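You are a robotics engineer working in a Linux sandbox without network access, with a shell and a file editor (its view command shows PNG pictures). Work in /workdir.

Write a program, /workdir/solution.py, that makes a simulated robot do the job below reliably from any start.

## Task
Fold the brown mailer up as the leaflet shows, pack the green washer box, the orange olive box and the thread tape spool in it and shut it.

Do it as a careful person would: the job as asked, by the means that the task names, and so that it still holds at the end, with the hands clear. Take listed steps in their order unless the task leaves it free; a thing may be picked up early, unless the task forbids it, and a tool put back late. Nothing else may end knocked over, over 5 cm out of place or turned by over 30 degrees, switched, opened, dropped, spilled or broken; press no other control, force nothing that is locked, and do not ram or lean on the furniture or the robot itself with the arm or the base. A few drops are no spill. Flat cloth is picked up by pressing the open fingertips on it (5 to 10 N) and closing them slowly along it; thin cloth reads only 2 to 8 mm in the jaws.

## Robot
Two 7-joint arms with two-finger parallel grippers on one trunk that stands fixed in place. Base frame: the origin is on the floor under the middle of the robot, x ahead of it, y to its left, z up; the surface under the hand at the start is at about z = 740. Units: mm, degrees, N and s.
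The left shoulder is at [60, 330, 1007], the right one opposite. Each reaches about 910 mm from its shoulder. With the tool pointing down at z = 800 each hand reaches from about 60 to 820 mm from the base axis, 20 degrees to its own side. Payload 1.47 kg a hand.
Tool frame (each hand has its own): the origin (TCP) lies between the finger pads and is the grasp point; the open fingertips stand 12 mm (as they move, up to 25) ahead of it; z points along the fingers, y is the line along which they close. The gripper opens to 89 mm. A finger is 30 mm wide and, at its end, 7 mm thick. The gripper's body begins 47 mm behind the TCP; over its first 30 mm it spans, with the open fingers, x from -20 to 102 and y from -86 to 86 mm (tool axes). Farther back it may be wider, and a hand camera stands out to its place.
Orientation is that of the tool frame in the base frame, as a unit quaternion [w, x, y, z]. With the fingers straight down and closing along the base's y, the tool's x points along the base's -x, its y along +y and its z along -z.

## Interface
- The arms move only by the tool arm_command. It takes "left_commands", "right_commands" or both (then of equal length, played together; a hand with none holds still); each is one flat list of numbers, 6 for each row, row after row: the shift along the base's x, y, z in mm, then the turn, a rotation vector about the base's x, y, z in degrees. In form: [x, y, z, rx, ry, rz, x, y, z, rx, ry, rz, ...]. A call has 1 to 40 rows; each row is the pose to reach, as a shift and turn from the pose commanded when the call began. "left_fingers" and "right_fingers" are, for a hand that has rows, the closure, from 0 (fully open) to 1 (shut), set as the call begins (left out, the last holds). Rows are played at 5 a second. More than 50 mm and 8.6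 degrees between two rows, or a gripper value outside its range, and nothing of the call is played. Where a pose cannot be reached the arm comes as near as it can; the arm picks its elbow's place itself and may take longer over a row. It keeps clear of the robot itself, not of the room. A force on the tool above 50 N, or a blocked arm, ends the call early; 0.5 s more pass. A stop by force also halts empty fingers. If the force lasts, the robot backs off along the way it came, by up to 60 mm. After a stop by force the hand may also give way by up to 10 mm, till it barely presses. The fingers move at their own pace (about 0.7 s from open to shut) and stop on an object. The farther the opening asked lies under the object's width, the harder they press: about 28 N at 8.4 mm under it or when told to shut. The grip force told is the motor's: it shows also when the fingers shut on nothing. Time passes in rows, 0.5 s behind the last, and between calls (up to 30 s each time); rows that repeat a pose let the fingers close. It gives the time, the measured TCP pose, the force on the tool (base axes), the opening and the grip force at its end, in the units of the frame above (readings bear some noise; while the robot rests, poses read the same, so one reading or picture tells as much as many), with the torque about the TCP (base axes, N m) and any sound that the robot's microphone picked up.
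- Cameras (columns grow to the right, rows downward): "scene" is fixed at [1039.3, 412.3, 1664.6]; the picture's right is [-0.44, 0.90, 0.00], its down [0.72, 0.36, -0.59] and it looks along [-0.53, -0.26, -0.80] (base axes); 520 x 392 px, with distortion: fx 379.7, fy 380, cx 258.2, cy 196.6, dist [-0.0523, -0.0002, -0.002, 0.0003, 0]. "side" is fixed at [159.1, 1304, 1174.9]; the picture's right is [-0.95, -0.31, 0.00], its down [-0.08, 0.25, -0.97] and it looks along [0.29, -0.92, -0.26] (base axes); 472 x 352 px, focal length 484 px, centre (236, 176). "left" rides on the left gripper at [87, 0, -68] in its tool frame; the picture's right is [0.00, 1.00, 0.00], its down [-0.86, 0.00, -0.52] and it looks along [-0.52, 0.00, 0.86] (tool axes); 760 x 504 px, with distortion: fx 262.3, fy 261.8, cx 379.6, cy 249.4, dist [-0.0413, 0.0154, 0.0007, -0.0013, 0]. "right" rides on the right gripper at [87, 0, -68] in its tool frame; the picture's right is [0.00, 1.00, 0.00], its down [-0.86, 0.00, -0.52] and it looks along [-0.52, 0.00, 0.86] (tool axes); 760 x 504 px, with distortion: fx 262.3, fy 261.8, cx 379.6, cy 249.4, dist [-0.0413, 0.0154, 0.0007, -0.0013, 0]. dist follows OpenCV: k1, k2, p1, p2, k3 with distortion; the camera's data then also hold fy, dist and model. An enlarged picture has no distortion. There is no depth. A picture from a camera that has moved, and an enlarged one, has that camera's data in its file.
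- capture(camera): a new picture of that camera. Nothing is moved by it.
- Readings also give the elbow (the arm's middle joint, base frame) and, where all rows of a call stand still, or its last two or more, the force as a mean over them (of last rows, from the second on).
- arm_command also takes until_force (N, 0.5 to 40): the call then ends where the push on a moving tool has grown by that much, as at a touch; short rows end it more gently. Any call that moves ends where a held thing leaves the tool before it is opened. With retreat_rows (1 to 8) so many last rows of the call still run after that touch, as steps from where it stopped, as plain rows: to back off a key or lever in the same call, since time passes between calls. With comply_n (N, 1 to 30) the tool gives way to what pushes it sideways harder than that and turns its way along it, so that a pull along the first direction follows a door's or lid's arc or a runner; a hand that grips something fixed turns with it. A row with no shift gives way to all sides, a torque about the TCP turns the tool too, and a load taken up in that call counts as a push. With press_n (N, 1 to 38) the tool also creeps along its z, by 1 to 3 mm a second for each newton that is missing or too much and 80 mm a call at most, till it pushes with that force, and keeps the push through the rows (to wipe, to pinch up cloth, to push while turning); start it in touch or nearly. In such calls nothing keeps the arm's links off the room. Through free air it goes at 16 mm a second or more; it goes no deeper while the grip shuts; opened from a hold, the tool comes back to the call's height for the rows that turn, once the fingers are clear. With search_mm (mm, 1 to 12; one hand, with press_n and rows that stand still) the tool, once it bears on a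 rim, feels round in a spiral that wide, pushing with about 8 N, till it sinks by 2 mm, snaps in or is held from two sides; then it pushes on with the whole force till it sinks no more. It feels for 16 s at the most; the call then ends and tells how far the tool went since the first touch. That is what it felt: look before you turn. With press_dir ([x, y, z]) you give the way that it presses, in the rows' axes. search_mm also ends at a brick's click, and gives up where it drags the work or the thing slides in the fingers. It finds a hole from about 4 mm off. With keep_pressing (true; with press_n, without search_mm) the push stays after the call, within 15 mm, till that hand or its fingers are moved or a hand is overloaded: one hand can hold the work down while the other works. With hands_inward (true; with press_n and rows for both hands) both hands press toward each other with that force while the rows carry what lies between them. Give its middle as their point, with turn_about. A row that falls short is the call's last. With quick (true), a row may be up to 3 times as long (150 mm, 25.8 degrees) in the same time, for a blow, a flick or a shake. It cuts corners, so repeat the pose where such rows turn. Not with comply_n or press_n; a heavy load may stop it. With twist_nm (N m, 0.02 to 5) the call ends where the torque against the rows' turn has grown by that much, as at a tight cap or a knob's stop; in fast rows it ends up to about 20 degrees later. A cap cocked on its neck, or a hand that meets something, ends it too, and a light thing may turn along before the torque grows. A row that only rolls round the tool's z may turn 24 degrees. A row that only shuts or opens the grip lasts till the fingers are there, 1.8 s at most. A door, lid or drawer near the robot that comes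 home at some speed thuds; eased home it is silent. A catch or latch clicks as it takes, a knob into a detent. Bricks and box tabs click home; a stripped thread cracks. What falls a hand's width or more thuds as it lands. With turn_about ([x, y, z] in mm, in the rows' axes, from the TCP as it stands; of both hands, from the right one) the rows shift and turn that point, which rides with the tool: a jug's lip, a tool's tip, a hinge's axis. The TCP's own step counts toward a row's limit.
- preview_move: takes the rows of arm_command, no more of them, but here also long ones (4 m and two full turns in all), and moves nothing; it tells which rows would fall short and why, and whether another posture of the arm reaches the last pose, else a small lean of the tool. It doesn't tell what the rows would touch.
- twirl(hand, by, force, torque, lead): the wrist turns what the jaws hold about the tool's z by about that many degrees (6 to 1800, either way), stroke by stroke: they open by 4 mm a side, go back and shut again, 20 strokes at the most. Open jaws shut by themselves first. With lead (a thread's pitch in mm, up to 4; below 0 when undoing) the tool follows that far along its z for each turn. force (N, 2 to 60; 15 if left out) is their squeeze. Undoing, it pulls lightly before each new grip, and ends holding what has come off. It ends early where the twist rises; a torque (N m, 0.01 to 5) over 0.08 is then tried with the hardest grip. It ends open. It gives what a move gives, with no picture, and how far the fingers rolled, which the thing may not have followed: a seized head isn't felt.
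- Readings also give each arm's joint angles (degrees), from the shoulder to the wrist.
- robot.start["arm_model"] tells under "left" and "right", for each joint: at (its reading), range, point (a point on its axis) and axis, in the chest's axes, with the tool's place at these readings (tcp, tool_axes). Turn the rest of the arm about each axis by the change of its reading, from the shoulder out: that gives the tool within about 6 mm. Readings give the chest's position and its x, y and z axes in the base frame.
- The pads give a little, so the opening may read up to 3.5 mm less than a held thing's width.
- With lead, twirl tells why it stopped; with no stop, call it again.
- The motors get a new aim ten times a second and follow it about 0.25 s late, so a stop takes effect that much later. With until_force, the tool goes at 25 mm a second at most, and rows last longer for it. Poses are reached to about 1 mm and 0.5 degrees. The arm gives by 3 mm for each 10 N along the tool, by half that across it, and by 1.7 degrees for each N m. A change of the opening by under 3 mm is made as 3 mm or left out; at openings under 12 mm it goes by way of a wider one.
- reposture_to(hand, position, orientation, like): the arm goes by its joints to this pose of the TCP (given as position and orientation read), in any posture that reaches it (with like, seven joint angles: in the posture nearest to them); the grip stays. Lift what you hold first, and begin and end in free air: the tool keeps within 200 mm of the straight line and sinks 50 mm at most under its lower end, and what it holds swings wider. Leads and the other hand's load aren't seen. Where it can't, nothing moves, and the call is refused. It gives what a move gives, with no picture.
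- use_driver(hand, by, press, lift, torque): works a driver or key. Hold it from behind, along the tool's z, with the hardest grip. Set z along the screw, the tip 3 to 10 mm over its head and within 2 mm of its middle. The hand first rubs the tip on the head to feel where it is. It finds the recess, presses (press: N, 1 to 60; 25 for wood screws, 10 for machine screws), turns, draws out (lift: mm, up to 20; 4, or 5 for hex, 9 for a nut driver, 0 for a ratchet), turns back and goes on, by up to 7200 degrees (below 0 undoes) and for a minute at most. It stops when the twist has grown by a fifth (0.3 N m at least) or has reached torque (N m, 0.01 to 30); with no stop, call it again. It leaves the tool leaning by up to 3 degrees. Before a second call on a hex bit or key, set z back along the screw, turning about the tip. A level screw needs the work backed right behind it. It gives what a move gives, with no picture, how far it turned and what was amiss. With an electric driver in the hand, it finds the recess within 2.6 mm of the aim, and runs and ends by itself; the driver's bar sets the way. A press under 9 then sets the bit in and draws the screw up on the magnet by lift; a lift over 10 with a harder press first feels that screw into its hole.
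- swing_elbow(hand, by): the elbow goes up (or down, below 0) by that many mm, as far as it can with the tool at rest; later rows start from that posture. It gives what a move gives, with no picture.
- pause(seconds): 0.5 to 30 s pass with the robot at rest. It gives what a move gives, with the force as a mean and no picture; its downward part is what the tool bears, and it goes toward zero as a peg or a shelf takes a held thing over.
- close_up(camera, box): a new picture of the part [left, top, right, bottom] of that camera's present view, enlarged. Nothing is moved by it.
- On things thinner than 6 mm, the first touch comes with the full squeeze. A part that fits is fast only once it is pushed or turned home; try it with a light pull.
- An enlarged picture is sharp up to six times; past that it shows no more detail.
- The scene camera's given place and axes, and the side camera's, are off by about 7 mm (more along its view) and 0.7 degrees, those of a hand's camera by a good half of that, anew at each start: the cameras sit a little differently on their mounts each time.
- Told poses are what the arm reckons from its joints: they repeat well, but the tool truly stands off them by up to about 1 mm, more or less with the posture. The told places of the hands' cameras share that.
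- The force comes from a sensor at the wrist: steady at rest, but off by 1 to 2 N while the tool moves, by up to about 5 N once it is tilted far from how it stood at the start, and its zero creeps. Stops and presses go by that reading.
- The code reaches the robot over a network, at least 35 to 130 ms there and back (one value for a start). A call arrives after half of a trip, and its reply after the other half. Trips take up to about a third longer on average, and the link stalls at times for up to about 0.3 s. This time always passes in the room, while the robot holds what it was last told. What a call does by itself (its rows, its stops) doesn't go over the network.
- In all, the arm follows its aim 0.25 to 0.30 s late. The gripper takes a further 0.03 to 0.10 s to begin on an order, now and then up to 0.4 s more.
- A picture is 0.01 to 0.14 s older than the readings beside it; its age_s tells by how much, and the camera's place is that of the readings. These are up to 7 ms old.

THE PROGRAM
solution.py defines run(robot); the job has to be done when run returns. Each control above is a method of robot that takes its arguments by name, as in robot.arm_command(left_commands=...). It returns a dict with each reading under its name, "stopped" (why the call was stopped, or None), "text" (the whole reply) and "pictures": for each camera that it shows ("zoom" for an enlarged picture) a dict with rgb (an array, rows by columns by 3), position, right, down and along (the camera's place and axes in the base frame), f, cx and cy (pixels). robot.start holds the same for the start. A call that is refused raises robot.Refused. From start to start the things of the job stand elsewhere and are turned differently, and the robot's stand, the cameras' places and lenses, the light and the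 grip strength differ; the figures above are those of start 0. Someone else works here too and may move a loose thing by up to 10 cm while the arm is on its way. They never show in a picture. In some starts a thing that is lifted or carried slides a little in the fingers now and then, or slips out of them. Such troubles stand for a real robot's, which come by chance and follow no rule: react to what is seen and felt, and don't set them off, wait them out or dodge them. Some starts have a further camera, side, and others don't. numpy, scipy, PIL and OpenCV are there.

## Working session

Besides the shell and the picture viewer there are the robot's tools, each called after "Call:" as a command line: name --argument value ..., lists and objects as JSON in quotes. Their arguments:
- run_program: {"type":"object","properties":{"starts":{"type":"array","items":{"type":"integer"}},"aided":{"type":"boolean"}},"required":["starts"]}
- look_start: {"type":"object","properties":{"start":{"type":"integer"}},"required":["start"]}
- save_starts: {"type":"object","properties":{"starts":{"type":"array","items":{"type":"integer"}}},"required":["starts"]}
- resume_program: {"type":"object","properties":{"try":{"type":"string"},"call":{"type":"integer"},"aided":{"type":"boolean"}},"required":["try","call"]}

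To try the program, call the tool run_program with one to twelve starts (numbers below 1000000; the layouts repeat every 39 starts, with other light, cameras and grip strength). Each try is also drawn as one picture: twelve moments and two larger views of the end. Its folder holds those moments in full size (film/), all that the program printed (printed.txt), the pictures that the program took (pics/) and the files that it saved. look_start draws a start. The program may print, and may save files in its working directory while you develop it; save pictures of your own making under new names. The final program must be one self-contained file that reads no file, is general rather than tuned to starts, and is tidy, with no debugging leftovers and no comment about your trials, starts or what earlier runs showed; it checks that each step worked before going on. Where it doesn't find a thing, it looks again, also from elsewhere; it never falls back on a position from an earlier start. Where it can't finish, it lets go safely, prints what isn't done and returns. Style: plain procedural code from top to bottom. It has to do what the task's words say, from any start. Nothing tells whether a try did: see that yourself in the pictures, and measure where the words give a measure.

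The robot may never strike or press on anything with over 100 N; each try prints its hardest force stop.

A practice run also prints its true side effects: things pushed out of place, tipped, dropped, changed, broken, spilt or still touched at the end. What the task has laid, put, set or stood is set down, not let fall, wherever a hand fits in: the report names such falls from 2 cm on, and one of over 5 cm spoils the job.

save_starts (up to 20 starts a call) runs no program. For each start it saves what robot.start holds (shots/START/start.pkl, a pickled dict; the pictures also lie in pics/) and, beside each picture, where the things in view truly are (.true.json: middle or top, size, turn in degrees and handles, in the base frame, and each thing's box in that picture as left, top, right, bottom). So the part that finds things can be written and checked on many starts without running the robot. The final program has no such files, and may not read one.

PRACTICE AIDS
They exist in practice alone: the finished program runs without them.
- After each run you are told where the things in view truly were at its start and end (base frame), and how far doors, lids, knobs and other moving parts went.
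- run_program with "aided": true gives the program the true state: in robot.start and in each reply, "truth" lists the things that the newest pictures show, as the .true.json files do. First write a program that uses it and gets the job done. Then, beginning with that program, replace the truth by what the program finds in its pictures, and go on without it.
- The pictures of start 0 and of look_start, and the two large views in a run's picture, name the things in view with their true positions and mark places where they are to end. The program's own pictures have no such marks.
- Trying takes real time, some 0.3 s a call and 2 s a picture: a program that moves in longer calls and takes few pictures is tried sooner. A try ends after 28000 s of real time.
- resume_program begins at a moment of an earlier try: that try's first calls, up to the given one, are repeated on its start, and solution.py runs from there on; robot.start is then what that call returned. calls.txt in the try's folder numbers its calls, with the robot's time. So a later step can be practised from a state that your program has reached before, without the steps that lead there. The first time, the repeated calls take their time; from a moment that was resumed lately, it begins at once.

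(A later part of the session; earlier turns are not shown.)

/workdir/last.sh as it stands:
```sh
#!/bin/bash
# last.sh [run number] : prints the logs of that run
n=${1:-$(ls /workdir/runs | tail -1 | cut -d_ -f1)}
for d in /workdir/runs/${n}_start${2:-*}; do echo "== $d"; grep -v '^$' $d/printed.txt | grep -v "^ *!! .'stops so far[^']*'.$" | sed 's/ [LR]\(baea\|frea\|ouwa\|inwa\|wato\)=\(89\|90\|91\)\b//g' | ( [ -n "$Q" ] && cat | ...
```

```bash
cd /workdir && cat see.py
```

```text
# ---------------------------------------------------------------- seeing

def ramp_up(values, low, high):
    return np.clip((values - low) / (high - low), 0, 1)


def project(view, points, mount=None):
    mount = state['mounts'][view['hand']] if mount is None else mount
    camera = view['pose'] @ pose(mount[:3], rot(mount[3:]))
    local = (np.asarray(points, float) - camera[:3, 3]) @ camera[:3, :3]
    return local[..., :2] / np.maximum(local[..., 2:], 10) * view['focal'] + view['centre']


def sample(field, pixels):
    pixels = np.asarray(pixels, np.float32)
    return cv2.remap(field, pixels[..., 0], pixels[..., 1], cv2.INTER_LINEAR, borderValue=(np.nan,) * 4)


def from_above(view, field, z=TABLE):
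    """A field of the picture laid onto the table's grid."""
    return sample(view[field], project(view, np.dstack([GRID, np.full(GRID.shape[:2], z)])))


def at_place(grid, place):
    return grid[tuple(np.clip(np.int32((place[:2] - GRID[0, 0]) / CELL), 0, np.array(grid.shape) - 1))]


def view_of(hand, picture):
    """A picture without distortion, with its colours told against the table's."""
    focal, centre = np.array([picture['f'], picture.get('fy', picture['f'])]), np.array([picture['cx'], picture['cy']])
    lens = np.array([[focal[0], 0, centre[0]], [0, focal[1], centre[1]], [0, 0, 1]])
    rgb = cv2.undistort(picture['rgb'], lens, picture.get('dist', np.zeros(5)))
    rgb = cv2.GaussianBlur(rgb.astype(np.float32), (0, 0), 0.7) + 4
    red, green, blue = np.log(rgb).transpose(2, 0, 1)
    view = {'hand': hand, 'focal': focal, 'centre': centre, 'light': green,
            'pose': pose(picture['position'], np.column_stack([picture[k] for k in ('right', 'down', 'along')])),
            'hue': np.dstack([red - blue, 2 * green - red - blue, green])}
    if hand not in state['casts']:
        hues = from_above(view, 'hue')[(np.abs(GRID - [600, 0]) < [170, 400]).all(2)]
        hues = hues[hues[:, 2] > np.nanmedian(hues[:, 2]) - 0.4]
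        state['casts'][hand] = np.median(hues[np.abs(hues[:, 0] - np.percentile(hues[:, 0], 25)) < 0.1], 0)
    warm, verdant, light = (view['hue'] - state['casts'][hand]).astype(np.float32).transpose(2, 0, 1)
    orange = ramp_up(warm - 3 * verdant, 0.35, 0.6) * ramp_up(warm, 0.3, 0.5)
    card = ramp_up(warm, 0.22, 0.38) * (1 - orange)
    hidden = ramp_up(-light, 0.7, 1.0) * (1 - ramp_up(np.hypot(warm, verdant), 0.25, 0.4))
    around = cv2.medianBlur(np.uint8(np.clip(rgb[::4, ::4, 1], 0, 255)), 31)
    bare = np.float32((np.abs(warm) < 0.15) & (np.abs(verdant) < 0.12) & (light > -0.7))
    view.update({'warm': warm, 'bare': bare, 'card': card, 'hidden': hidden, 'fit': 2 * card - 1 + hidden,
                 'brown': rgb[..., 0] - rgb[..., 2] * np.float32(np.exp(state['casts'][hand][0])),
                 'bright': ramp_up(green - np.log(cv2.resize(around, green.shape[::-1]) + np.float32(1)), 0.03, 0.15),
                 'orange olive box': orange,
                 'green washer box': ramp_up(verdant - np.maximum(warm, 0), 0.15, 0.4),
                 'thread tape spool': ramp_up(-warm, 0.12, 0.3) * ramp_up(-verdant, -0.1, 0)})
    return view


def look(*hands):
    return [view_of(h, seen(state['robot'].capture(camera=h))['pictures'][h]) for h in hands]


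def covered(shape, bodies):
    """The part of a picture that these convex bodies, given by their corners' pixels, cover."""
    mask = np.zeros(shape, np.float32)
    for corners in bodies:
        cv2.fillConvexPoly(mask, cv2.convexHull(np.int32(corners * 16)), 1, shift=4)
    return mask


def climb(score, values, steps, rounds):
    """The values near these with the best score, found in ever smaller steps."""
    values, best = np.array(values, float), score(values)
    for scale in 0.5 ** np.arange(rounds):
        better = True
        while better:
            better = False
            for step in np.vstack([np.diag(steps), -np.diag(steps)]) * scale:
                value = score(values + step)
                if value > best:
                    values, best, better = values + step, value, True
    return best, values


def panels_at(values, free):
    """Every panel's pose, for the mailer's place followed by the angles of the free creases."""
    angles, poses = dict(fold, **dict(zip(free, values[3:]))), {'base': lying(*values[:3])}
    for name, (parent, out, at) in CREASES.items():
        poses[name] = poses[parent] @ turn_about(out * at, np.array([out[1], -out[0], 0]) * angles[name])
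    return poses


def slabs(poses):
    return [apply(poses[name], [(x, y, z) for x, y in outline for z in (-CARD / 2, CARD / 2)]) for name, outline in OUTLINES.items()]


def rough_fit(views, guesses, free=()):
    fields = [cv2.resize(v['fit'], None, fx=1 / 3, fy=1 / 3, interpolation=cv2.INTER_AREA) for v in views]

    def score(values):
        bodies = slabs(panels_at(values, free))
        corners, cuts = np.vstack(bodies), np.cumsum([len(b) for b in bodies])[:-1]
        return sum((field * covered(field.shape, np.split((project(view, corners) - 1) / 3, cuts))).sum()
                   for view, field in zip(views, fields))

    steps = np.array([16, 16, 8] + [12] * len(free))
    tries = [climb(score, guess, steps * 2, 2) for guess in guesses]
    return climb(score, max(tries, key=lambda t: t[0])[1], steps / 2, 3)[1]


def outline_matches(view, poses, reach):
    """Points on the model's outline, each with its normal in the picture and the card's edge found along it, if any."""
    mask = covered(view['card'].shape, [project(view, body) for body in slabs(poses)])
    offsets = np.arange(-reach - 3, reach + 3.1, 0.5)
    matches = {}
    for name, outline in OUTLINES.items():
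        corners = np.c_[outline, np.zeros(len(outline))]
        sides = [(a + (b - a) * t, unit(b - a)) for a, b in zip(corners, np.roll(corners, -1, 0))
                 for t in (np.arange(np.linalg.norm(b - a) // 6) + 0.5) / (np.linalg.norm(b - a) // 6)]
        points, tangents = np.array(sides).transpose(1, 0, 2)
        pixels, ahead, middle, upper = (project(view, apply(poses[name], p))
                                        for p in (points, points + tangents, corners.mean(0), points + Z))
        normals = (ahead - pixels)[:, ::-1] * [1, -1]
        normals *= np.sign(((pixels - middle) * normals).sum(1, keepdims=True)) / (np.linalg.norm(normals, axis=1, keepdims=True) + 1e-9)
        points[:, 2] = np.sign(((upper - pixels) * normals).sum(1)) * CARD / 2
        pixels = project(view, apply(poses[name], points))
        lines = pixels[:, None] + offsets[:, None] * normals[:, None]
        card, brown = sample(view['card'], lines), sample(view['brown'], lines)
        open_to_view = (sample(mask, lines)[:, offsets > 2].max(1) == 0) & (sample(view['hidden'], lines).mean(1) < 0.2)
        steps = np.nan_to_num(card[:, :-8] - card[:, 8:]) * ramp_up(brown[:, :-8] - brown[:, 8:], 0, 200) ** 0.3
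        found = np.full(len(points), np.nan)
        for i, k in enumerate(np.clip(steps.argmax(1) + 4, 6, len(offsets) - 7)):
            if card[i, k - 6] > 0.6 and card[i, k + 6] < 0.4 and brown[i, k - 6] > brown[i, k + 6]:
                found[i] = offsets[k - 6] - 0.25 + ramp_up(brown[i, k - 6:k + 7], brown[i, k + 6], brown[i, k - 6]).sum() / 2
        matches[name] = tuple(a[open_to_view] for a in (points, normals, (pixels * normals).sum(1) + found))
    return matches


def misses(view, poses, matches, mount=None):
    """How many pixels the model's outline lies outside the edges that were found."""
    points = np.vstack([apply(poses[name], m[0]) for name, m in matches.items()])
    normals, edges = (np.concatenate([m[k] for m in matches.values()]) for k in (1, 2))
    return (project(view, points, mount) * normals).sum(1) - edges


def fine_fit(views, values, free=()):
    """The values that lay the model's outline on the card's edges, and the share of it that meets them."""
    for reach in (8, 4, 3):
        matches = [outline_matches(v, panels_at(values, free), reach) for v in views]

        def errors(trial):
            poses = panels_at(trial, free)
            return np.concatenate([misses(v, poses, m) for v, m in zip(views, matches)])

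        values = least_squares(lambda t: np.r_[np.nan_to_num(errors(t)), (t - values) * 0.1], values, loss='soft_l1', max_nfev=8).x
    return values, (np.abs(errors(values)) < 2).sum() / max(len(errors(values)), 60)


def blank_guesses(views):
    card = np.nan_to_num(np.fmax.reduce([from_above(v, 'card') for v in views]))
    middle = GRID.reshape(-1, 2)[cv2.GaussianBlur(card, (0, 0), 80 / CELL).argmax()]
    return [(*(middle - rot(Z * yaw)[:2, 1] * 50), yaw) for yaw in range(-180, 180, 45)]


def calibrate(pairs):
    """Finds how the hands' cameras sit on their mounts, from pairs of views of the flat blank."""
    places = [rough_fit(views, blank_guesses(views)) for views in pairs]
    values = np.r_[np.zeros(12), np.ravel(places)]
    for reach in (10, 6, 3, 3):
        matches = [[outline_matches(v, panels_at(p, ()), reach) for v in views] for views, p in zip(pairs, places)]

        def errors(trial):
            mounts, parts = dict(zip(HANDS, trial[:12].reshape(2, 6))), [trial[:12] / ([3] * 3 + [0.3] * 3 + [3] * 3 + [0.3] * 3)]
            for views, found, place in zip(pairs, matches, trial[12:].reshape(-1, 3)):
                poses = panels_at(place, ())
                parts += [misses(v, poses, m, mounts[v['hand']]) for v, m in zip(views, found)]
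            return np.nan_to_num(np.concatenate(parts))

        values = least_squares(errors, values, loss='soft_l1', max_nfev=8).x
        state['mounts'], places = dict(zip(HANDS, values[:12].reshape(2, 6))), values[12:].reshape(-1, 3)
    return places[-1]


def find_edge(views):
    """The x of the table's near edge."""
    steps = []
    for view in views:
        rows = np.arange(220, 520.0)
        points = np.dstack([*np.meshgrid(rows, np.arange(-330, 500, 6.0), indexing='ij'), np.full((len(rows), 139), TABLE)])
        pixels = project(view, points)
        warm, light = (cv2.blur(sample(view[k], pixels), (3, 1)) for k in ('warm', 'light'))
        step = np.abs(light[6:] - light[:-6]) + 2 * (warm[:-6] - warm[6:])
        beyond = np.roll(sample(view['bare'], pixels), -12, 0)[3:-3] > 0.5
        steps.append(np.where(beyond & (warm[:-6] < 0.35), np.clip(step, -0.5, 0.5), 0))
    strength = np.nansum(np.hstack(steps), 1)
    return rows[3:-3][np.convolve(strength, np.ones(3), 'same').argmax()]


def map_table(views):
    """Notes where the table is, as far as the work reaches back, and where it is bare."""
    bare, card = (np.nan_to_num(np.fmax.reduce([from_above(v, k) for v in views])) > 0.5 for k in ('bare', 'card'))
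    near = np.abs(GRID[..., 0] - state['edge'] - 235) < 235
    parts = cv2.connectedComponents(cv2.morphologyEx(np.uint8((bare | card) & near), cv2.MORPH_OPEN, np.ones((5, 5))))[1]
    largest = np.argwhere(parts == np.bincount(parts[parts > 0]).argmax())
    state['table'] = cv2.erode(covered(bare.shape, [largest[:, ::-1]]), np.ones((9, 15)))
    state['bare'] = bare * state['table']


def thing_score(name, view, place, floor):
    """How well a thing fits there: its sides show its colour, its top that colour or a glare, and it lies free."""
    length, width = THINGS[name]
    turns = np.arange(0, 360, 20)
    shape = np.c_[cos(turns), sin(turns)] if length == width else np.array([[1, 1], [1, -1], [-1, 1], [-1, -1]])
    top, foot, middle, wide = (project(view, apply(lying(*place, floor + z), np.c_[shape * [length, width] * size, shape[:, 0] * 0]))
                               for z, size in ((THING_HEIGHT, 0.5), (0, 0.5), (THING_HEIGHT, 0.22), (THING_HEIGHT / 2, 0.85)))
    low, high = np.clip([wide.min(0) - 8, wide.max(0) + 8], 0, view['card'].shape[::-1]).astype(int)
    if (high - low < 4).any() or not at_place(state['table'], place):
        return -1.0
    tint, bright, hidden, light = (view[k][low[1]:high[1], low[0]:high[0]] for k in (name, 'bright', 'hidden', 'light'))
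    hole, face, body, zone = (covered(tint.shape, [np.vstack(parts) - low]) for parts in ([middle], [top], [top, foot], [top, foot, wide]))
    gain = (body - face) * (3 * tint - 1 + hidden * (1 - tint)) - (zone - body) * tint
    if length == width:
        white = (light * (face - hole)).sum() / ((face - hole).sum() + 1)
        gain += (face - hole) * (0.6 * bright - tint - 2 * ramp_up(white - light, 0.1, 0.4)) + 3 * hole * (ramp_up(white - light, 0.05, 0.4) - 0.3)
    else:
        gain += face * (np.maximum(tint, 0.6 * bright) - 0.15)
    return gain.sum() / max(cv2.contourArea(cv2.convexHull(np.float32(np.vstack([top, foot])))), 100)


def find_thing(name, views, floor=TABLE):
    """A thing's place (x, y, yaw) on the table or on the mailer's floor, or None."""
    best = 0.0, None
    for view in views:
        tint = np.nan_to_num(from_above(view, name, floor + THING_HEIGHT / 2))
        blobs = cv2.GaussianBlur(tint, (0, 0), 14 / CELL) - 2 * cv2.GaussianBlur(tint, (0, 0), 45 / CELL)
        if THINGS[name][0] == THINGS[name][1]:
            light = from_above(view, 'light', floor + THING_HEIGHT)
            rings = cv2.erode(light, RING) - cv2.GaussianBlur(light, (0, 0), 5 / CELL)
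            blobs = np.fmax(blobs, rings)
        blobs *= state['table']
        peaks = np.argwhere((blobs == cv2.dilate(blobs, np.ones((25, 25)))) & (blobs > 0.003))

        def score(place):
            return thing_score(name, view, place, floor)

        for peak in sorted(map(tuple, peaks), key=lambda p: -blobs[p])[:4]:
            guesses = [(*(GRID[peak] + [dx, dy]), yaw) for dx in (-20, 0, 20) for dy in (-20, 0, 20) for yaw in range(0, 180, 30)]
            tries = [climb(score, guess, [8, 8, 16], 4) for guess in sorted(guesses, key=score)[-3:]]
            tries.append(climb(score, max(tries, key=lambda t: t[0])[1] + [0, 0, 90], [8, 8, 16], 4))
            best = max([best] + tries, key=lambda t: t[0])
    state['best'] = best[0]
    return best[1] if best[0] > (0.42 if THINGS[name][0] == THINGS[name][1] else 0.2) else None
```

```bash
cd /workdir && cat lay.py dbg.py e9.py
```

```text
# ---------------------------------------------------------------- looking over the table

def overview_pose(hand, x):
    """The pose in which the hand's camera looks straight down from high up."""
    return tool([x, -SIGN[hand] * 180, 1030], [sin(31), 0, -cos(31)], X)


def overview():
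    swing_both({h: overview_pose(h, state['edge'] + 130) for h in HANDS}, 80)
    return look(*HANDS)


def survey():
    """Finds the table's edge, the blank and the things, and with them how the cameras sit."""
    pairs = [[view_of(h, state['reply']['pictures'][h]) for h in HANDS]]
    for hand in sorted(HANDS, key=lambda h: -apart(overview_pose(h, 500), aim[OTHER[h]])[0]):
        swing_to(hand, overview_pose(hand, 500), 80)
        pairs.append(look(*HANDS))
    place, match = fine_fit(pairs[-1], calibrate(pairs))
    state.update(mailer=lying(*place), edge=find_edge(pairs[-1]))
    views = pairs[0] + pairs[-1]
    map_table(views)
    for name in THINGS:
        things[name] = find_thing(name, views)
    check('survey', match)
    if match < 0.6 and not find_mailer(overview()):
        raise Failed('the flat mailer was not found')


def find_mailer(views, free=()):
    """Updates the mailer's place and the free creases' angles from these views; returns whether it was found."""
    known = np.r_[place_of(state['mailer']), [fold[name] for name in free]]
    values, match = fine_fit(views, rough_fit(views, [known], free), free)
    if match < 0.75:
        guesses = [known + np.r_[dx, dy, turn, np.zeros(len(free))]
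                   for dx in (-70, 0, 70) for dy in (-70, 0, 70) for turn in (-30, 0, 30)]
        values, match = max((values, match), fine_fit(views, rough_fit(views, guesses, free), free), key=lambda t: t[1])
    if match > 0.55:
        state['mailer'] = lying(*values[:3])
        fold.update(zip(free, values[3:]))
    match = check('mailer', match, free)
    return match > 0.55


def viewpoint(hand, y=-15.0):
    """A pose from which the hand's camera sees the whole mailer from the side."""
    s = SIGN[hand]
    return on('base', [s * 200, y, 240], [-s * sin(10), 0, -cos(10)], s * X)


def look_at_mailer(hand, *free):
    for y in (-15, -70, 30):
        if apart(aim[hand], viewpoint(hand, y)).max() > 12:
            swing_to(hand, viewpoint(hand, y), 80)
        if find_mailer(look(hand), free):
            return
    raise Failed('the mailer was not found')


# ---------------------------------------------------------------- handling the things

def grasp_pose(name, hand, packing):
    """The best pose to take a thing in, or None; for packing, it is by its ends and leans as in the mailer."""
    x, y, yaw = things[name]
    length, width = THINGS[name]
    outward = unit([x, y, 1007] - SHOULDERS[hand])
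    if length == width:
        yaw = heading(outward)
    options = []
    for turn in (90, 270) if packing and length != width else (0, 90, 180, 270):
        camera = rot(Z * (yaw + turn))[:, 0]
        for lean in [-LEANS[name]] if packing else np.sign(camera @ outward) * np.array([0, 15, 30]):
            T = tool([x, y, TABLE + 4.5 + 12 * sin(abs(lean))], sin(lean) * camera - cos(lean) * Z, camera, tips(width))
            if joints_for(hand, pose(25 * outward) @ T)[1] > 10 and abs(twist(hand, T)) < 150:
                options.append((6 * abs(lean) + abs(twist(hand, T) - 70 * packing) + 50 * (turn % 180 > 0 and length != width), T))
    return min(options, key=lambda option: option[0])[1] if options else None


def hand_for(name):
    return 'left' if things[name][1] > state['mailer'][1, 3] * 0.3 else 'right'


def rise(hand):
    """Lifts the hand to a height that clears the mailer, and returns that height."""
    safe = TABLE + (130 if fold['front wall'] < 10 else 270)
    if aim[hand][2, 3] < safe - 35:
        go({hand: shifted(aim[hand], z=safe - aim[hand][2, 3])}, mm=48)
    return safe


def look_for(name):
    """Makes sure that a thing's place is known, looking from several places if need be."""
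    for x, y in ((130, 0), (190, 130), (40, 170), (210, -40)):
        if things[name] is None:
            for hand in HANDS:
                rise(hand)
            swing_both({h: pose(-SIGN[h] * y * Y) @ overview_pose(h, state['edge'] + x) for h in HANDS}, 80)
            things[name] = find_thing(name, look(*HANDS))
            check(name)
    if things[name] is None:
        raise Failed(f'the {name} was not found')


def pick_up(name, packing):
    """Takes a thing off the table; returns the hand that holds it, or None."""
    look_for(name)
    hand = hand_for(name)
    for attempt in range(4):
        grasp = grasp_pose(name, hand, packing)
        if grasp is None:
            return None
        hover = shifted(grasp, z=110)
        near = apart(hover, aim[hand]).max()
        if attempt and near < 25:
            break
        if near > 45:
            swing_to(hand, shifted(hover, z=max(0, rise(hand) - hover[2, 3])))
        go({hand: hover}, mm=48, jaws={hand: 86}, rest=2)
        things[name] = find_thing(name, look(hand))
        check(name)
        if things[name] is None:
            return None
    else:
        return None
    across = THINGS[name][int(abs(rot(Z * things[name][2])[:, 1] @ grasp[:3, 1]) > 0.7)]
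    go({hand: shifted(grasp, z=22)}, jaws={hand: across + 24})
    if not move({hand: grasp}, mm=5, until_force=8):
        set_jaws(hand, 0)
    show('grasped', hand)
    if abs(opening(hand) - across + 1) < 5 and not move({hand: shifted(aim[hand], z=35)}, mm=15, holding=True):
        return hand
    set_jaws(hand, across + 24)
    go({hand: hover})
    return None


def set_down(hand, T, play):
    """Lowers what the hand holds till it stands, and opens the jaws by that play; returns whether it was still held."""
    held = not move({hand: shifted(T, z=24)}, mm=25, holding=True) and opening(hand) > 30
    if held:
        move({hand: shifted(T, z=-3)}, mm=3, until_force=3, holding=True)
        show('set down', hand)
        set_jaws(hand, opening(hand) + play)
    return held


def work_spot(y=0.0, turn=0.0):
    """Where the mailer is folded; the farther off that has to be, the more it is shifted and turned toward a hand."""
    x = max(state['edge'] + 56, 415)
    far = np.interp(x, [415, 490], [0, 1])
    return lying(x, y * far, turn * far - 90)


def stroke_to(target, share):
    """The blank's pose that share of the way to the target; while it is far turned, it keeps near enough to be reached all round."""
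    start, end = state['mailer'] @ pose(PIVOT), target @ pose(PIVOT)
    end[0, 3] -= max(0, end[0, 3] - 530) * ramp_up(apart(start, end)[1] * (1 - share), 35, 70)
    return pose(between(start, end, min(1, 3 * share))[:3, 3], between(start, end, share)[:3, :3]) @ pose(-PIVOT)


def room_around(target, but=None):
    """How far each place of the table is from where the blank and the hands will pass, and from the other things."""
    bodies = [apply(stroke_to(target, t), np.c_[outline, np.zeros(len(outline))])
              for t in np.linspace(0, 1, 40) for outline in [*OUTLINES.values(), [(165, 94), (165, -94), (-165, 94), (-165, -94)]]]
    bodies += [apply(T, [(s * x, y, 0) for x, y in zone for s in (-1, 1)]) for T in (target, work_spot())
               for zone in ([(330, -70), (330, 0)], [(235, -60), (235, 180), (150, 250)])]
    bodies += [place + np.array([[45, 45, 0], [45, -45, 0], [-45, 45, 0], [-45, -45, 0]])
               for name, place in things.items() if but and name != but and place is not None]
    taken = covered(GRID.shape[:2], [(body[:, :2] - GRID[0, 0])[:, ::-1] / CELL for body in bodies])
    return cv2.distanceTransform(np.uint8(taken == 0), cv2.DIST_L2, 5) * CELL


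def is_in_the_way(name, target):
    return at_place(room_around(target), things[name]) < 45 or grasp_pose(name, hand_for(name), True) is None


def put_aside(name, target):
    """Moves a thing to a bare place of the table that is out of the way and within easy reach."""
    hand = pick_up(name, packing=False)
    if hand:
        bare = cv2.morphologyEx(np.uint8(state['bare']), cv2.MORPH_CLOSE, np.ones((2, 2)))
        room = np.minimum(room_around(target, name) - 12, cv2.distanceTransform(bare, cv2.DIST_L2, 5) * CELL)
        room[(np.abs(np.linalg.norm(GRID - SHOULDERS[hand][:2], axis=2) - 490) > 140) | (GRID[..., 1] * SIGN[hand] > 0)] = 0
        room[np.abs(GRID[..., 0] - state['edge'] - 230) > 170] = 0
        spot = GRID.reshape(-1, 2)[(20 * np.minimum(room, 52) - np.linalg.norm(GRID - things[name][:2], axis=2)).argmax()]
        above = pose([*(spot - things[name][:2]), 0]) @ aim[hand]
        if not move({hand: above}, mm=30, holding=True) and set_down(hand, shifted(above, z=-35), 20):
            things[name][:2] = spot
        go({hand: shifted(aim[hand], z=100)}, mm=48, rest=1)
        things[name] = find_thing(name, look(hand))
        check(name)


def clear_the_way(target):
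    for name in sorted(THINGS, key=lambda n: 0 if things[n] is None else -abs(things[n][1])):
        for attempt in range(5):
            look_for(name)
            if not is_in_the_way(name, target):
                break
            put_aside(name, target)
        else:
            raise Failed(f'the {name} could not be put aside')


# ---------------------------------------------------------------- laying the blank at the table's edge

def slide_blank(target):
    """Steers the blank toward the target, caught between fingertips that stand in two opposite corners of its outline."""
    path = [stroke_to(target, share) for share in np.linspace(0, 1, 31)]

    def peg(hand, mailer, way, gap=2.0, height=0.0):
        x, y, facing = way * [SIGN[hand], SIGN[hand], 1]
        return mailer @ tool([x * (148.5 + gap), y * (73 + gap), height - CARD / 2 - 0.8], -Z, facing * Y, tips(0))

    def strain(mailer, way):
        poses = {h: peg(h, mailer, way) for h in HANDS}
        return max(2 - (poses['left'][1, 3] - poses['right'][1, 3]) / 130, *(max(
            abs(np.linalg.norm((T[:3, 3] - SHOULDERS[h])[:2]) - 470) / 245, abs(twist(h, T)) / 155,
            (apply(T, 120 * X)[0] - state['edge']) / 470) for h, T in poses.items()))

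    ways = [np.array([x, y, facing]) for x in (1, -1) for y in (1, -1) for facing in (1, -1)]
    strains = np.maximum.accumulate([[strain(mailer, way) for mailer in path] for way in ways], axis=1)
    best = np.argmax((strains < 1).sum(1) - np.minimum(strains[:, -1], 1) / 2 - strains[:, 0] / 4)
    way, path = ways[best], path[:max(2, (strains[best] < 1).sum())]
    swing_both({h: peg(h, path[0], way, 7, 90) for h in HANDS}, 0)
    go({h: peg(h, path[0], way, 7, 12) for h in HANDS}, mm=25)
    if not move({h: peg(h, path[0], way, 7) for h in HANDS}, mm=4, until_force=7, rest=1):
        show('pegs')
        move({h: [peg(h, mailer, way) for mailer in path] for h in HANDS}, mm=12, deg=4, rest=2)
        show('steered')
        state['mailer'] = path[-1]
        go({h: peg(h, path[-1], way, 4, 12) for h in HANDS}, mm=6)
    go({h: shifted(aim[h], z=120) for h in HANDS}, mm=48)
    check('meant')


def lay_blank():
    """Brings the blank square to the robot, with its front wall over the table's edge."""
    target = lying(state['edge'] + 90, 15, -90)
    clear_the_way(target)
    for attempt in range(12):
        for hand in HANDS:
            rise(hand)
        if not find_mailer(overview()):
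            raise Failed('the flat mailer was not found')
        x, y, yaw = place_of(np.linalg.inv(target) @ state['mailer'])
        if abs(x) < 25 and abs(y) < 8 and abs(yaw) < 4:
            return
        slide_blank(target)
    raise Failed("the mailer could not be laid at the table's edge")

# ================= debugging helpers (not for the final program)
import pickle
from PIL import Image
SHEET=[]
np.set_printoptions(suppress=True,linewidth=200)
def note(r):
    extra=[l for l in r['text'].split('\n') if not l.startswith(('time','left_','right_','chest','stops so far')) and 'joints allow' not in l and 'changed by as much' not in l and l.strip()]
    if extra: print('   !!',[e[:150] for e in extra])
def show(tag,hands=HANDS,q=False):
    r=state['reply'];Mi=np.linalg.inv(state['mailer']);s=f"{tag} t={r['time']}"
    for h in ([hands] if isinstance(hands,str) else hands):
        T=where(h);tip=apply(Mi@T,[0,0,tips(opening(h))])
        s+=f" | {h[0]} tip {np.round(tip,1)} err {np.round(Mi[:3,:3]@(T[:3,3]-aim[h][:3,3]),1)} {np.linalg.norm(rotvec(T[:3,:3]@aim[h][:3,:3].T)):.1f}d F {np.round(Mi[:3,:3]@force(h),1)} op {opening(h)}"
        if q: s+=f" q {np.round(r[h+'_joint angles']).astype(int)}"
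    print(s)
def dproject(c,P):
    P=np.asarray(P,float)-c['position'];d=P@c['along'];x=P@c['right']/d;y=P@c['down']/d
    return np.stack([c['cx']+c['f']*x,c['cy']+c.get('fy',c['f'])*y],-1)
def shortname(n): return ''.join(w[0].upper() if w in('left','right') else w[:2] for w in n.split())
def truths(rs,take=False):
    T={}
    for r in rs:
        for t in r.get('truth',[]): T[t['name']]=t
    A={n[13:]:t['now'] for n,t in T.items() if 'now' in t}
    m=T.get('brown mailer')
    print('   ANG',' '.join(f"{shortname(n)}={a:.0f}" for n,a in sorted(A.items()) if abs(a)>=1.5),(m['centre'],m['yaw'],m['tilt']) if m else None)
    if take:
        fold.update(A)
        if m: state['mailer']=truepose(T)
    state['T']=T
    return A
def truepose(T):
    from scipy.optimize import least_squares
    m=T['brown mailer']
    def res(p):
        M=frame(*p);e=list(np.array(m['centre'][:2])-p[:2])+[(p[2]-m['yaw'])*2]
        for n,t in T.items():
            if 'pivot' in t and CREASES[n[13:]][0]=='base':
                _,o,d=CREASES[n[13:]];e+=list(apply(M,o*d)[:2]-t['pivot'][:2])
        return e
    return frame(*least_squares(res,[*m['centre'][:2],m['yaw']]).x)
def add(im,tag):
    im=cv2.resize(np.ascontiguousarray(im),(440,330),interpolation=cv2.INTER_AREA);cv2.putText(im,tag,(4,16),0,.55,(255,255,0),1);SHEET.append(im)
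    L=SHEET;c=min(4,len(L));L=L+[L[0]*0]*(-len(L)%c)
    Image.fromarray(np.vstack([np.hstack(L[i:i+c]) for i in range(0,len(L),c)])).save('sheet.png')
def snap(tag='',at=(0,0,50),size=200,cams=('scene',),take=False):
    rs=[]
    for cam in cams:
        if cam not in state['cams']: continue
        if cam in HANDS:
            r=state['robot'].capture(camera=cam);rs.append(r);add(r['pictures'][cam]['rgb'],tag);continue
        c=state['cams'][cam];P=apply(state['mailer'],at);u,v=dproject(c,P);w=size*c['f']/((P-c['position'])@c['along'])
        H,W=c['rgb'].shape[:2]
        r=state['robot'].close_up(camera=cam,box=[float(max(0,u-w)),float(max(0,v-w*.75)),float(min(W,u+w)),float(min(H,v+w*.75))]);rs.append(r)
        add(r['pictures']['zoom']['rgb'],tag)
    print(tag,end='');return truths(rs,take)
LAST={}
def seen(r):
    if state.get('lastt')!=state['reply']['time']: LAST.clear()
    state['lastt']=state['reply']['time']
    for t in r.get('truth',[]): LAST[t['name']]=t
    state.setdefault('shots',[]).append((state['reply']['time'],r['pictures'],r.get('truth'),dict(fold),place_of(state['mailer']) if 'mailer' in state else None,{h:np.array(m) for h,m in state['mounts'].items()},dict(state['casts'])))
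    return r
def w180(a,p=360): return (a+p/2)%p-p/2
def check(tag,match=None,free=()):
    out=f"@ {tag} t={state['reply']['time']}"
    if match is not None: out+=f' match {match:.2f}'
    if tag in('survey','mailer','meant'):
        p=place_of(state['mailer']);out+=f' {np.round(p,1)}'
        if tag!='meant' and 'brown mailer' in LAST:
            e=p-place_of(truepose(LAST));e[2]=w180(e[2]);out+=f' ERR {np.round(e,1)}'
        out+=''.join(f" {shortname(n)}={fold[n]:.0f}"+(f"/{LAST['brown mailer '+n]['now']:.0f}" if 'brown mailer '+n in LAST else '') for n in free)
        if tag=='mailer' and 'brown mailer' in LAST and state.get('override',True):
            ea=[abs(fold[n]-LAST['brown mailer '+n]['now']) for n in free if 'brown mailer '+n in LAST]
            if match<=.55 or np.abs(e).max()>4 or max(ea+[0])>6:
                out+=' OVERRIDE';match=1;state['mailer']=lying(*place_of(truepose(LAST)))
                fold.update({n:LAST['brown mailer '+n]['now'] for n in free if 'brown mailer '+n in LAST})
    if tag=='survey': out+=f" edge {state['edge']} mounts {[np.round(m,1).tolist() for m in state['mounts'].values()]}"
    for n in THINGS:
        if tag in(n,'survey'):
            p=things[n];out+=f" | {n[0]} {None if p is None else np.round(p).astype(int)}"
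            out+=f" s{state.get('best',0):.2f}"*(tag==n)
            if p is None and n in LAST: out+=f" TRUE {LAST[n]['centre']}"
            if p is not None and n in LAST: out+=f" ERR {np.round(p[:2]-LAST[n]['centre'][:2],1)} {w180(p[2]-LAST[n]['yaw'],180)*(n[0]!='t'):.0f}"
    print(out);return match
def frame(x,y,yaw): return pose([x,y,741.3],rot([0,0,yaw]))
def setup(robot,start,xyyaw):
    begin(robot);state['cams']=pickle.load(open(f'/workdir/shots/{start}/start.pkl','rb'))['pictures'];state['mailer']=frame(*xyyaw)
import copy,os
KEEP=('mailer','edge','mounts','casts')
class Proxy:
    def __init__(s,r): s.r=r;s.n=0;s.log={};s.start=r.start;s.Refused=r.Refused
    def __getattr__(s,k):
        f=getattr(s.r,k)
        def g(**kw):
            s.log[s.n]=copy.deepcopy(({k:state[k] for k in KEEP if k in state},things,aim,fold))
            r=f(**kw);s.n+=1;return r
        return g
def mark(tag): print(f"#{tag} call={state['robot'].n} t={state['reply']['time']}")
def resume(robot,*cands):
    """cands: (try name, call); picks the one whose time fits."""
    begin(robot);t=robot.start.get('time')
    for name,call in cands:
        d='/workdir/runs/'+name;L=dict((int(l.split()[0]),float(l.split()[1])) for l in open(d+'/calls.txt') if l[0].isdigit())
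        if call in L and abs(L[call]-t)<.25: break
    else: raise Exception(f'no candidate at {t}')
    robot.n=call;start=int(name.split('start')[1].split('_')[0])
    if os.path.exists(d+'/states.pkl'):
        log,extra=pickle.load(open(d+'/states.pkl','rb'));robot.log.update({k:v for k,v in log.items() if k<call})
        st,th,ai,fo=log[call];state.update(extra);state.update(st);things.update(th);aim.update(ai);fold.update(fo)
    else:
        sh=[x for x in pickle.load(open(d+'/shots.pkl','rb')) if x[0]<=t+.3][-1]
        fold.update(sh[3]);state.update(mailer=lying(*sh[4]),mounts=sh[5],casts=sh[6])
        lines=open(d+'/printed.txt').read().split('\n')
        state['edge']=float([l for l in lines if l.startswith('@ survey')][0].split('edge ')[1].split()[0])
        l=[l for l in lines if l.startswith('@ mailer') and float(l.split('t=')[1].split()[0])<=t+.3][-1]
        state['mailer']=lying(*map(float,l.split('[')[1].split(']')[0].split()))
        state['table']=np.float32((GRID[...,0]>state['edge']+20)&(GRID[...,0]<state['edge']+450)&(np.abs(GRID[...,1])<600));state['bare']=state['table']
        things.update({n:None for n in THINGS})
        state['cams']=pickle.load(open(f'/workdir/shots/{start}/start.pkl','rb'))['pictures']
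    print('resumed',name,call,np.round(place_of(state['mailer']),1))
    return name,call
def run(robot):
    import traceback
    robot=Proxy(robot)
    try: exp(robot)
    except (Failed,robot.Refused) as e:
        print('FAILED',e);show('end',q=True);snap('failed',cams=('side','scene'))
    except Exception: print(traceback.format_exc())
    robot.log[robot.n]=copy.deepcopy(({k:state[k] for k in KEEP if k in state},things,aim,fold))
    pickle.dump((robot.log,{k:state[k] for k in ('table','bare','cams') if k in state}),open('states.pkl','wb'))
    pickle.dump(state.get('shots'),open('shots.pkl','wb'))
    print('\n'*3000)
def exp(robot):
    begin(robot);state['cams']=robot.start['pictures']
    survey()
    lay_blank()
    fold_tray()
    for name in THINGS: pack(name)
    close_mailer()
    print('DONE')
```

```bash
cd /workdir && for s in 0 15; do W=260 ./last.sh 038 $s | tail -32; done
```

```text
raised ANG bawa=35 frwa=88 ([473.0, 15.0, 742.0], -91.0, 1)
@ mailer t=139.5 match 0.97 [439.3 -3.2 -87.4] ERR [0.1 2.8 0.3] bawa=32/32
wing t=147.4 | l tip [-102.8 162.9 65.6] err [0.3 0.2 0.1] 0.2d F [-0.1 0.3 0.1] op 2.8
page t=156.4 | l tip [-104. -36.8 86.1] err [-0.8 2.1 4.6] 1.5d F [-2.1 3.5 8.8] op 3.2 | r tip [37.7 -82.3 29.] err [0. -2.1 2.2] 0.5d F [2.4 -3.2 -1.] op 3.2
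page ANG frwa=50 Lbaea=-5 li=-7 ([437.0, -6.0, 742.0], -87.0, 0)
walls ANG bawa=62 frwa=70 ([439.0, 1.0, 741.0], -90.0, 0)
@ mailer t=172.9 match 0.98 [439.1 4.1 -89.7] ERR [0.3 3.1 0.3] frwa=72/70 bawa=62/62 li=-1/-1
front wall t=182.2 | r tip [41.7 -58.3 34.5] err [-0.2 0. -0.2] 0.3d F [-0.1 0.2 0.3] op 2.8
@ mailer t=183.0 match 0.92 [439.9 3.8 -89.2] ERR [0.7 3.2 0.4] bawa=61/60
ear t=194.3 | l tip [-59.7 46.5 33.5] err [-0.4 0.4 0.1] 0.4d F [-0.9 -0. 0.7] op 0.0
ear t=207.8 | l tip [-61.3 -33.4 23.] err [0.4 -0.1 0.5] 0.2d F [-1. 1.3 -0.3] op 0.0
@ mailer t=218.5 match 0.96 [442.4 -1.7 -89.8] ERR [2.3 -1.6 0.2] frwa=71/70 bawa=61 li=-2
front wall t=226.3 | l tip [-42.5 -59.2 34.9] err [-0.5 -0.3 0.2] 0.3d F [0.1 0.3 0.3] op 2.8
@ mailer t=227.1 match 0.90 [445.4 -1.4 -90.] ERR [2.2 -1.4 0.] bawa=61/59
ear t=238.5 | r tip [59.1 45.9 33.4] err [-0.2 -0.1 -0.] 0.4d F [0.8 -0.1 0.4] op 0.0
ear t=252.2 | r tip [61.8 -33.3 22.1] err [0. -0.1 -0.4] 0.1d F [0.9 1. -0.2] op 0.0
ears ANG bawa=57 frwa=90 Lbaea=71 Lfrea=80 Rbaea=74 Rfrea=80 ([443.0, 0.0, 742.0], -90.0, 0)
ears t=266.0 | r tip [90. 15.1 29.8] err [-0.5 0.1 -1.] 0.3d F [-0.3 0.1 0.1] op 3.2
pushed t=275.7 | r tip [87.2 2.8 2.6] err [-5.1 10.9 17.8] 2.1d F [0.2 3.5 29.2] op 3.2
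pushed ANG bawa=92 frwa=92 Lbaea=71 Lfrea=80 ([441.0, 1.0, 742.0], -89.0, 0)
settled t=278.5 | r tip [89.8 3. 4.2] err [-0.6 0.1 0.6] 0.3d F [-2.4 -0.4 1.6] op 3.2
pinched ANG bawa=88 frwa=89 li=-16 Rbaea=88 Rfrea=88 ([447.0, 0.0, 741.0], -92.0, 0)
down ANG bawa=88 frwa=88 Linwa=13 Louwa=16 Lwato=38 ([443.0, -1.0, 743.0], -90.0, 1)
plough ANG bawa=85 Lbaea=88 Lfrea=88 Louwa=82 Lwato=40 Rbaea=94 Rfrea=95 ([441.0, -6.0, 741.0], -87.0, 0)
plough ANG bawa=86 frwa=87 Linwa=24 Lwato=97 Rbaea=94 Rfrea=95 ([440.0, -6.0, 741.0], -87.0, 0)
squeezed ANG bawa=86 frwa=88 Linwa=110 Lwato=70 ([442.0, -1.0, 741.0], -89.0, 0)
 !! ['heard: click, click']
dragged t=324.8 | l tip [-90.8 -24.1 11.] err [-0.7 2.6 15.9] 0.9d F [-9.8 -8. 34.4] op 9.2
 !! ['stopped in row 2 (left hand): the force on the tool passed its limit at 50 N (the readings are from after the stop); the commanded pose is now the mea']
FAILED a move was cut short: stopped in row 2 (left hand): the force on the tool passed its limit at 50 N (the readings are from after the stop); the commanded pose is now the measured one
end t=325.6 | l tip [-89.5 -27.3 1.5] err [0. 0. 0.] 0.0d F [1.4 -0.3 2.8] op 21.2 | r tip [89.9 2. 4.8] err [-0.6 -0.9 1.2] 0.1d F [0. 0.2 1.] op 3.2
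failed ANG bawa=87 frwa=89 Linwa=98 Lwato=82 ([442.0, -1.0, 741.0], -90.0, 0)
raised ANG bawa=35 frwa=88 ([529.0, 15.0, 742.0], -91.0, 0)
@ mailer t=192.4 match 0.89 [490.9 -18.5 -82.6] ERR [0.9 2.9 -0.2] bawa=32/32
wing t=200.2 | l tip [-103.4 162.6 65.2] err [-0.2 -0.3 -0.1] 0.3d F [0. 0.5 0.1] op 2.9
page t=209.1 | l tip [-103.4 -37.2 86.8] err [-0.2 1.6 5.2] 1.8d F [-2.8 -0.1 12.] op 3.2 | r tip [36.6 -82.7 28.5] err [-0.1 -2.5 1.6] 0.9d F [0.4 -2.2 -1.] op 3.2
page ANG frwa=49 Lbaea=-5 li=-6 ([489.0, -21.0, 742.0], -82.0, 0)
walls ANG bawa=61 frwa=70 ([488.0, -1.0, 741.0], -90.0, 0)
@ mailer t=226.0 match 0.96 [489.9 1.5 -90.1] ERR [1.7 2.7 -0.1] frwa=72/70 bawa=62/61 li=-1/-1
front wall t=235.4 | r tip [42.1 -58.9 34.8] err [0.1 -0.6 0.1] 0.2d F [-0. -0.1 1.3] op 2.9
@ mailer t=236.2 match 0.90 [493.4 0.9 -90.1] ERR [2.2 2.9 -0.1] bawa=60/60
ear t=247.6 | l tip [-59.7 45.7 33.3] err [-0.3 -0.4 -0.] 0.1d F [-1.1 -0.3 0.9] op 0.0
ear t=261.2 | l tip [-61.5 -33.6 22.8] err [0.3 -0.2 0.3] 0.2d F [-0.7 0.2 0.2] op 0.0
@ mailer t=272.7 match 0.97 [492.3 -4.4 -90.3] ERR [0.4 -2.3 -0.3] frwa=71/70 bawa=62 li=-3
front wall t=280.6 | l tip [-42.1 -59. 34.8] err [-0.2 -0.3 0.1] 0.1d F [-0.4 -0.1 0.5] op 2.9
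@ mailer t=281.6 match 0.91 [493.4 -4.1 -90.8] ERR [0.8 -1.7 -0.5] bawa=61/59
ear t=292.8 | r tip [59.4 46.4 33.] err [0. 0.4 -0.3] 0.1d F [0.2 -0.7 0.8] op 0.0
ear t=306.4 | r tip [61.5 -32.6 22.4] err [-0.3 0.8 -0.1] 0.2d F [0.3 0.6 -0.] op 0.0
ears ANG bawa=57 frwa=90 Lbaea=72 Lfrea=80 Rbaea=73 Rfrea=81 ([492.0, -2.0, 742.0], -90.0, 0)
ears t=320.2 | r tip [90.3 14.7 30.3] err [-0.2 -0.4 -0.5] 0.2d F [-1.3 -0.9 0.3] op 3.2
pushed t=328.6 | r tip [88.2 2. 2.3] err [-4.1 9.2 14.5] 1.9d F [-2.2 2.8 22.7] op 3.2
pushed ANG bawa=92 frwa=92 Lbaea=72 Lfrea=80 ([491.0, -3.0, 742.0], -90.0, 0)
settled t=331.2 | r tip [89.8 2.1 4.] err [-0.6 0. 0.7] 0.4d F [-2.7 -1. 1.1] op 3.2
pinched ANG bawa=88 frwa=88 li=-14 Rfrea=88 ([495.0, -4.0, 741.0], -93.0, 0)
down ANG bawa=85 frwa=87 Linwa=13 Louwa=28 Lwato=16 Rouwa=2 ([493.0, -5.0, 744.0], -91.0, 1)
plough ANG bawa=85 frwa=87 Linwa=2 Louwa=86 Lwato=31 ([492.0, -5.0, 742.0], -90.0, 0)
plough ANG bawa=86 frwa=87 Linwa=20 Lwato=98 ([492.0, -5.0, 741.0], -90.0, 0)
squeezed ANG bawa=87 frwa=88 Linwa=108 Lwato=72 ([492.0, -4.0, 741.0], -91.0, 0)
 !! ['heard: click, click']
dragged t=377.4 | l tip [-90.6 -24.2 9.2] err [-0.5 2.6 14.2] 0.5d F [-7. -7.6 27.2] op 9.7
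 !! ['stopped in row 2 (left hand): the force on the tool passed its limit at 50 N (the readings are from after the stop); the commanded pose is now the mea']
FAILED a move was cut short: stopped in row 2 (left hand): the force on the tool passed its limit at 50 N (the readings are from after the stop); the commanded pose is now the measured one
end t=378.2 | l tip [-90.9 -26.1 1.9] err [0. 0. 0.] 0.0d F [0.6 0.2 2.7] op 22.0 | r tip [90. 2. 4.6] err [-0.5 0. 1.3] 0.1d F [-0. 0.1 0.6] op 3.2
failed ANG bawa=87 frwa=88 Linwa=98 Lwato=81 ([493.0, -4.0, 742.0], -91.0, 0)
```

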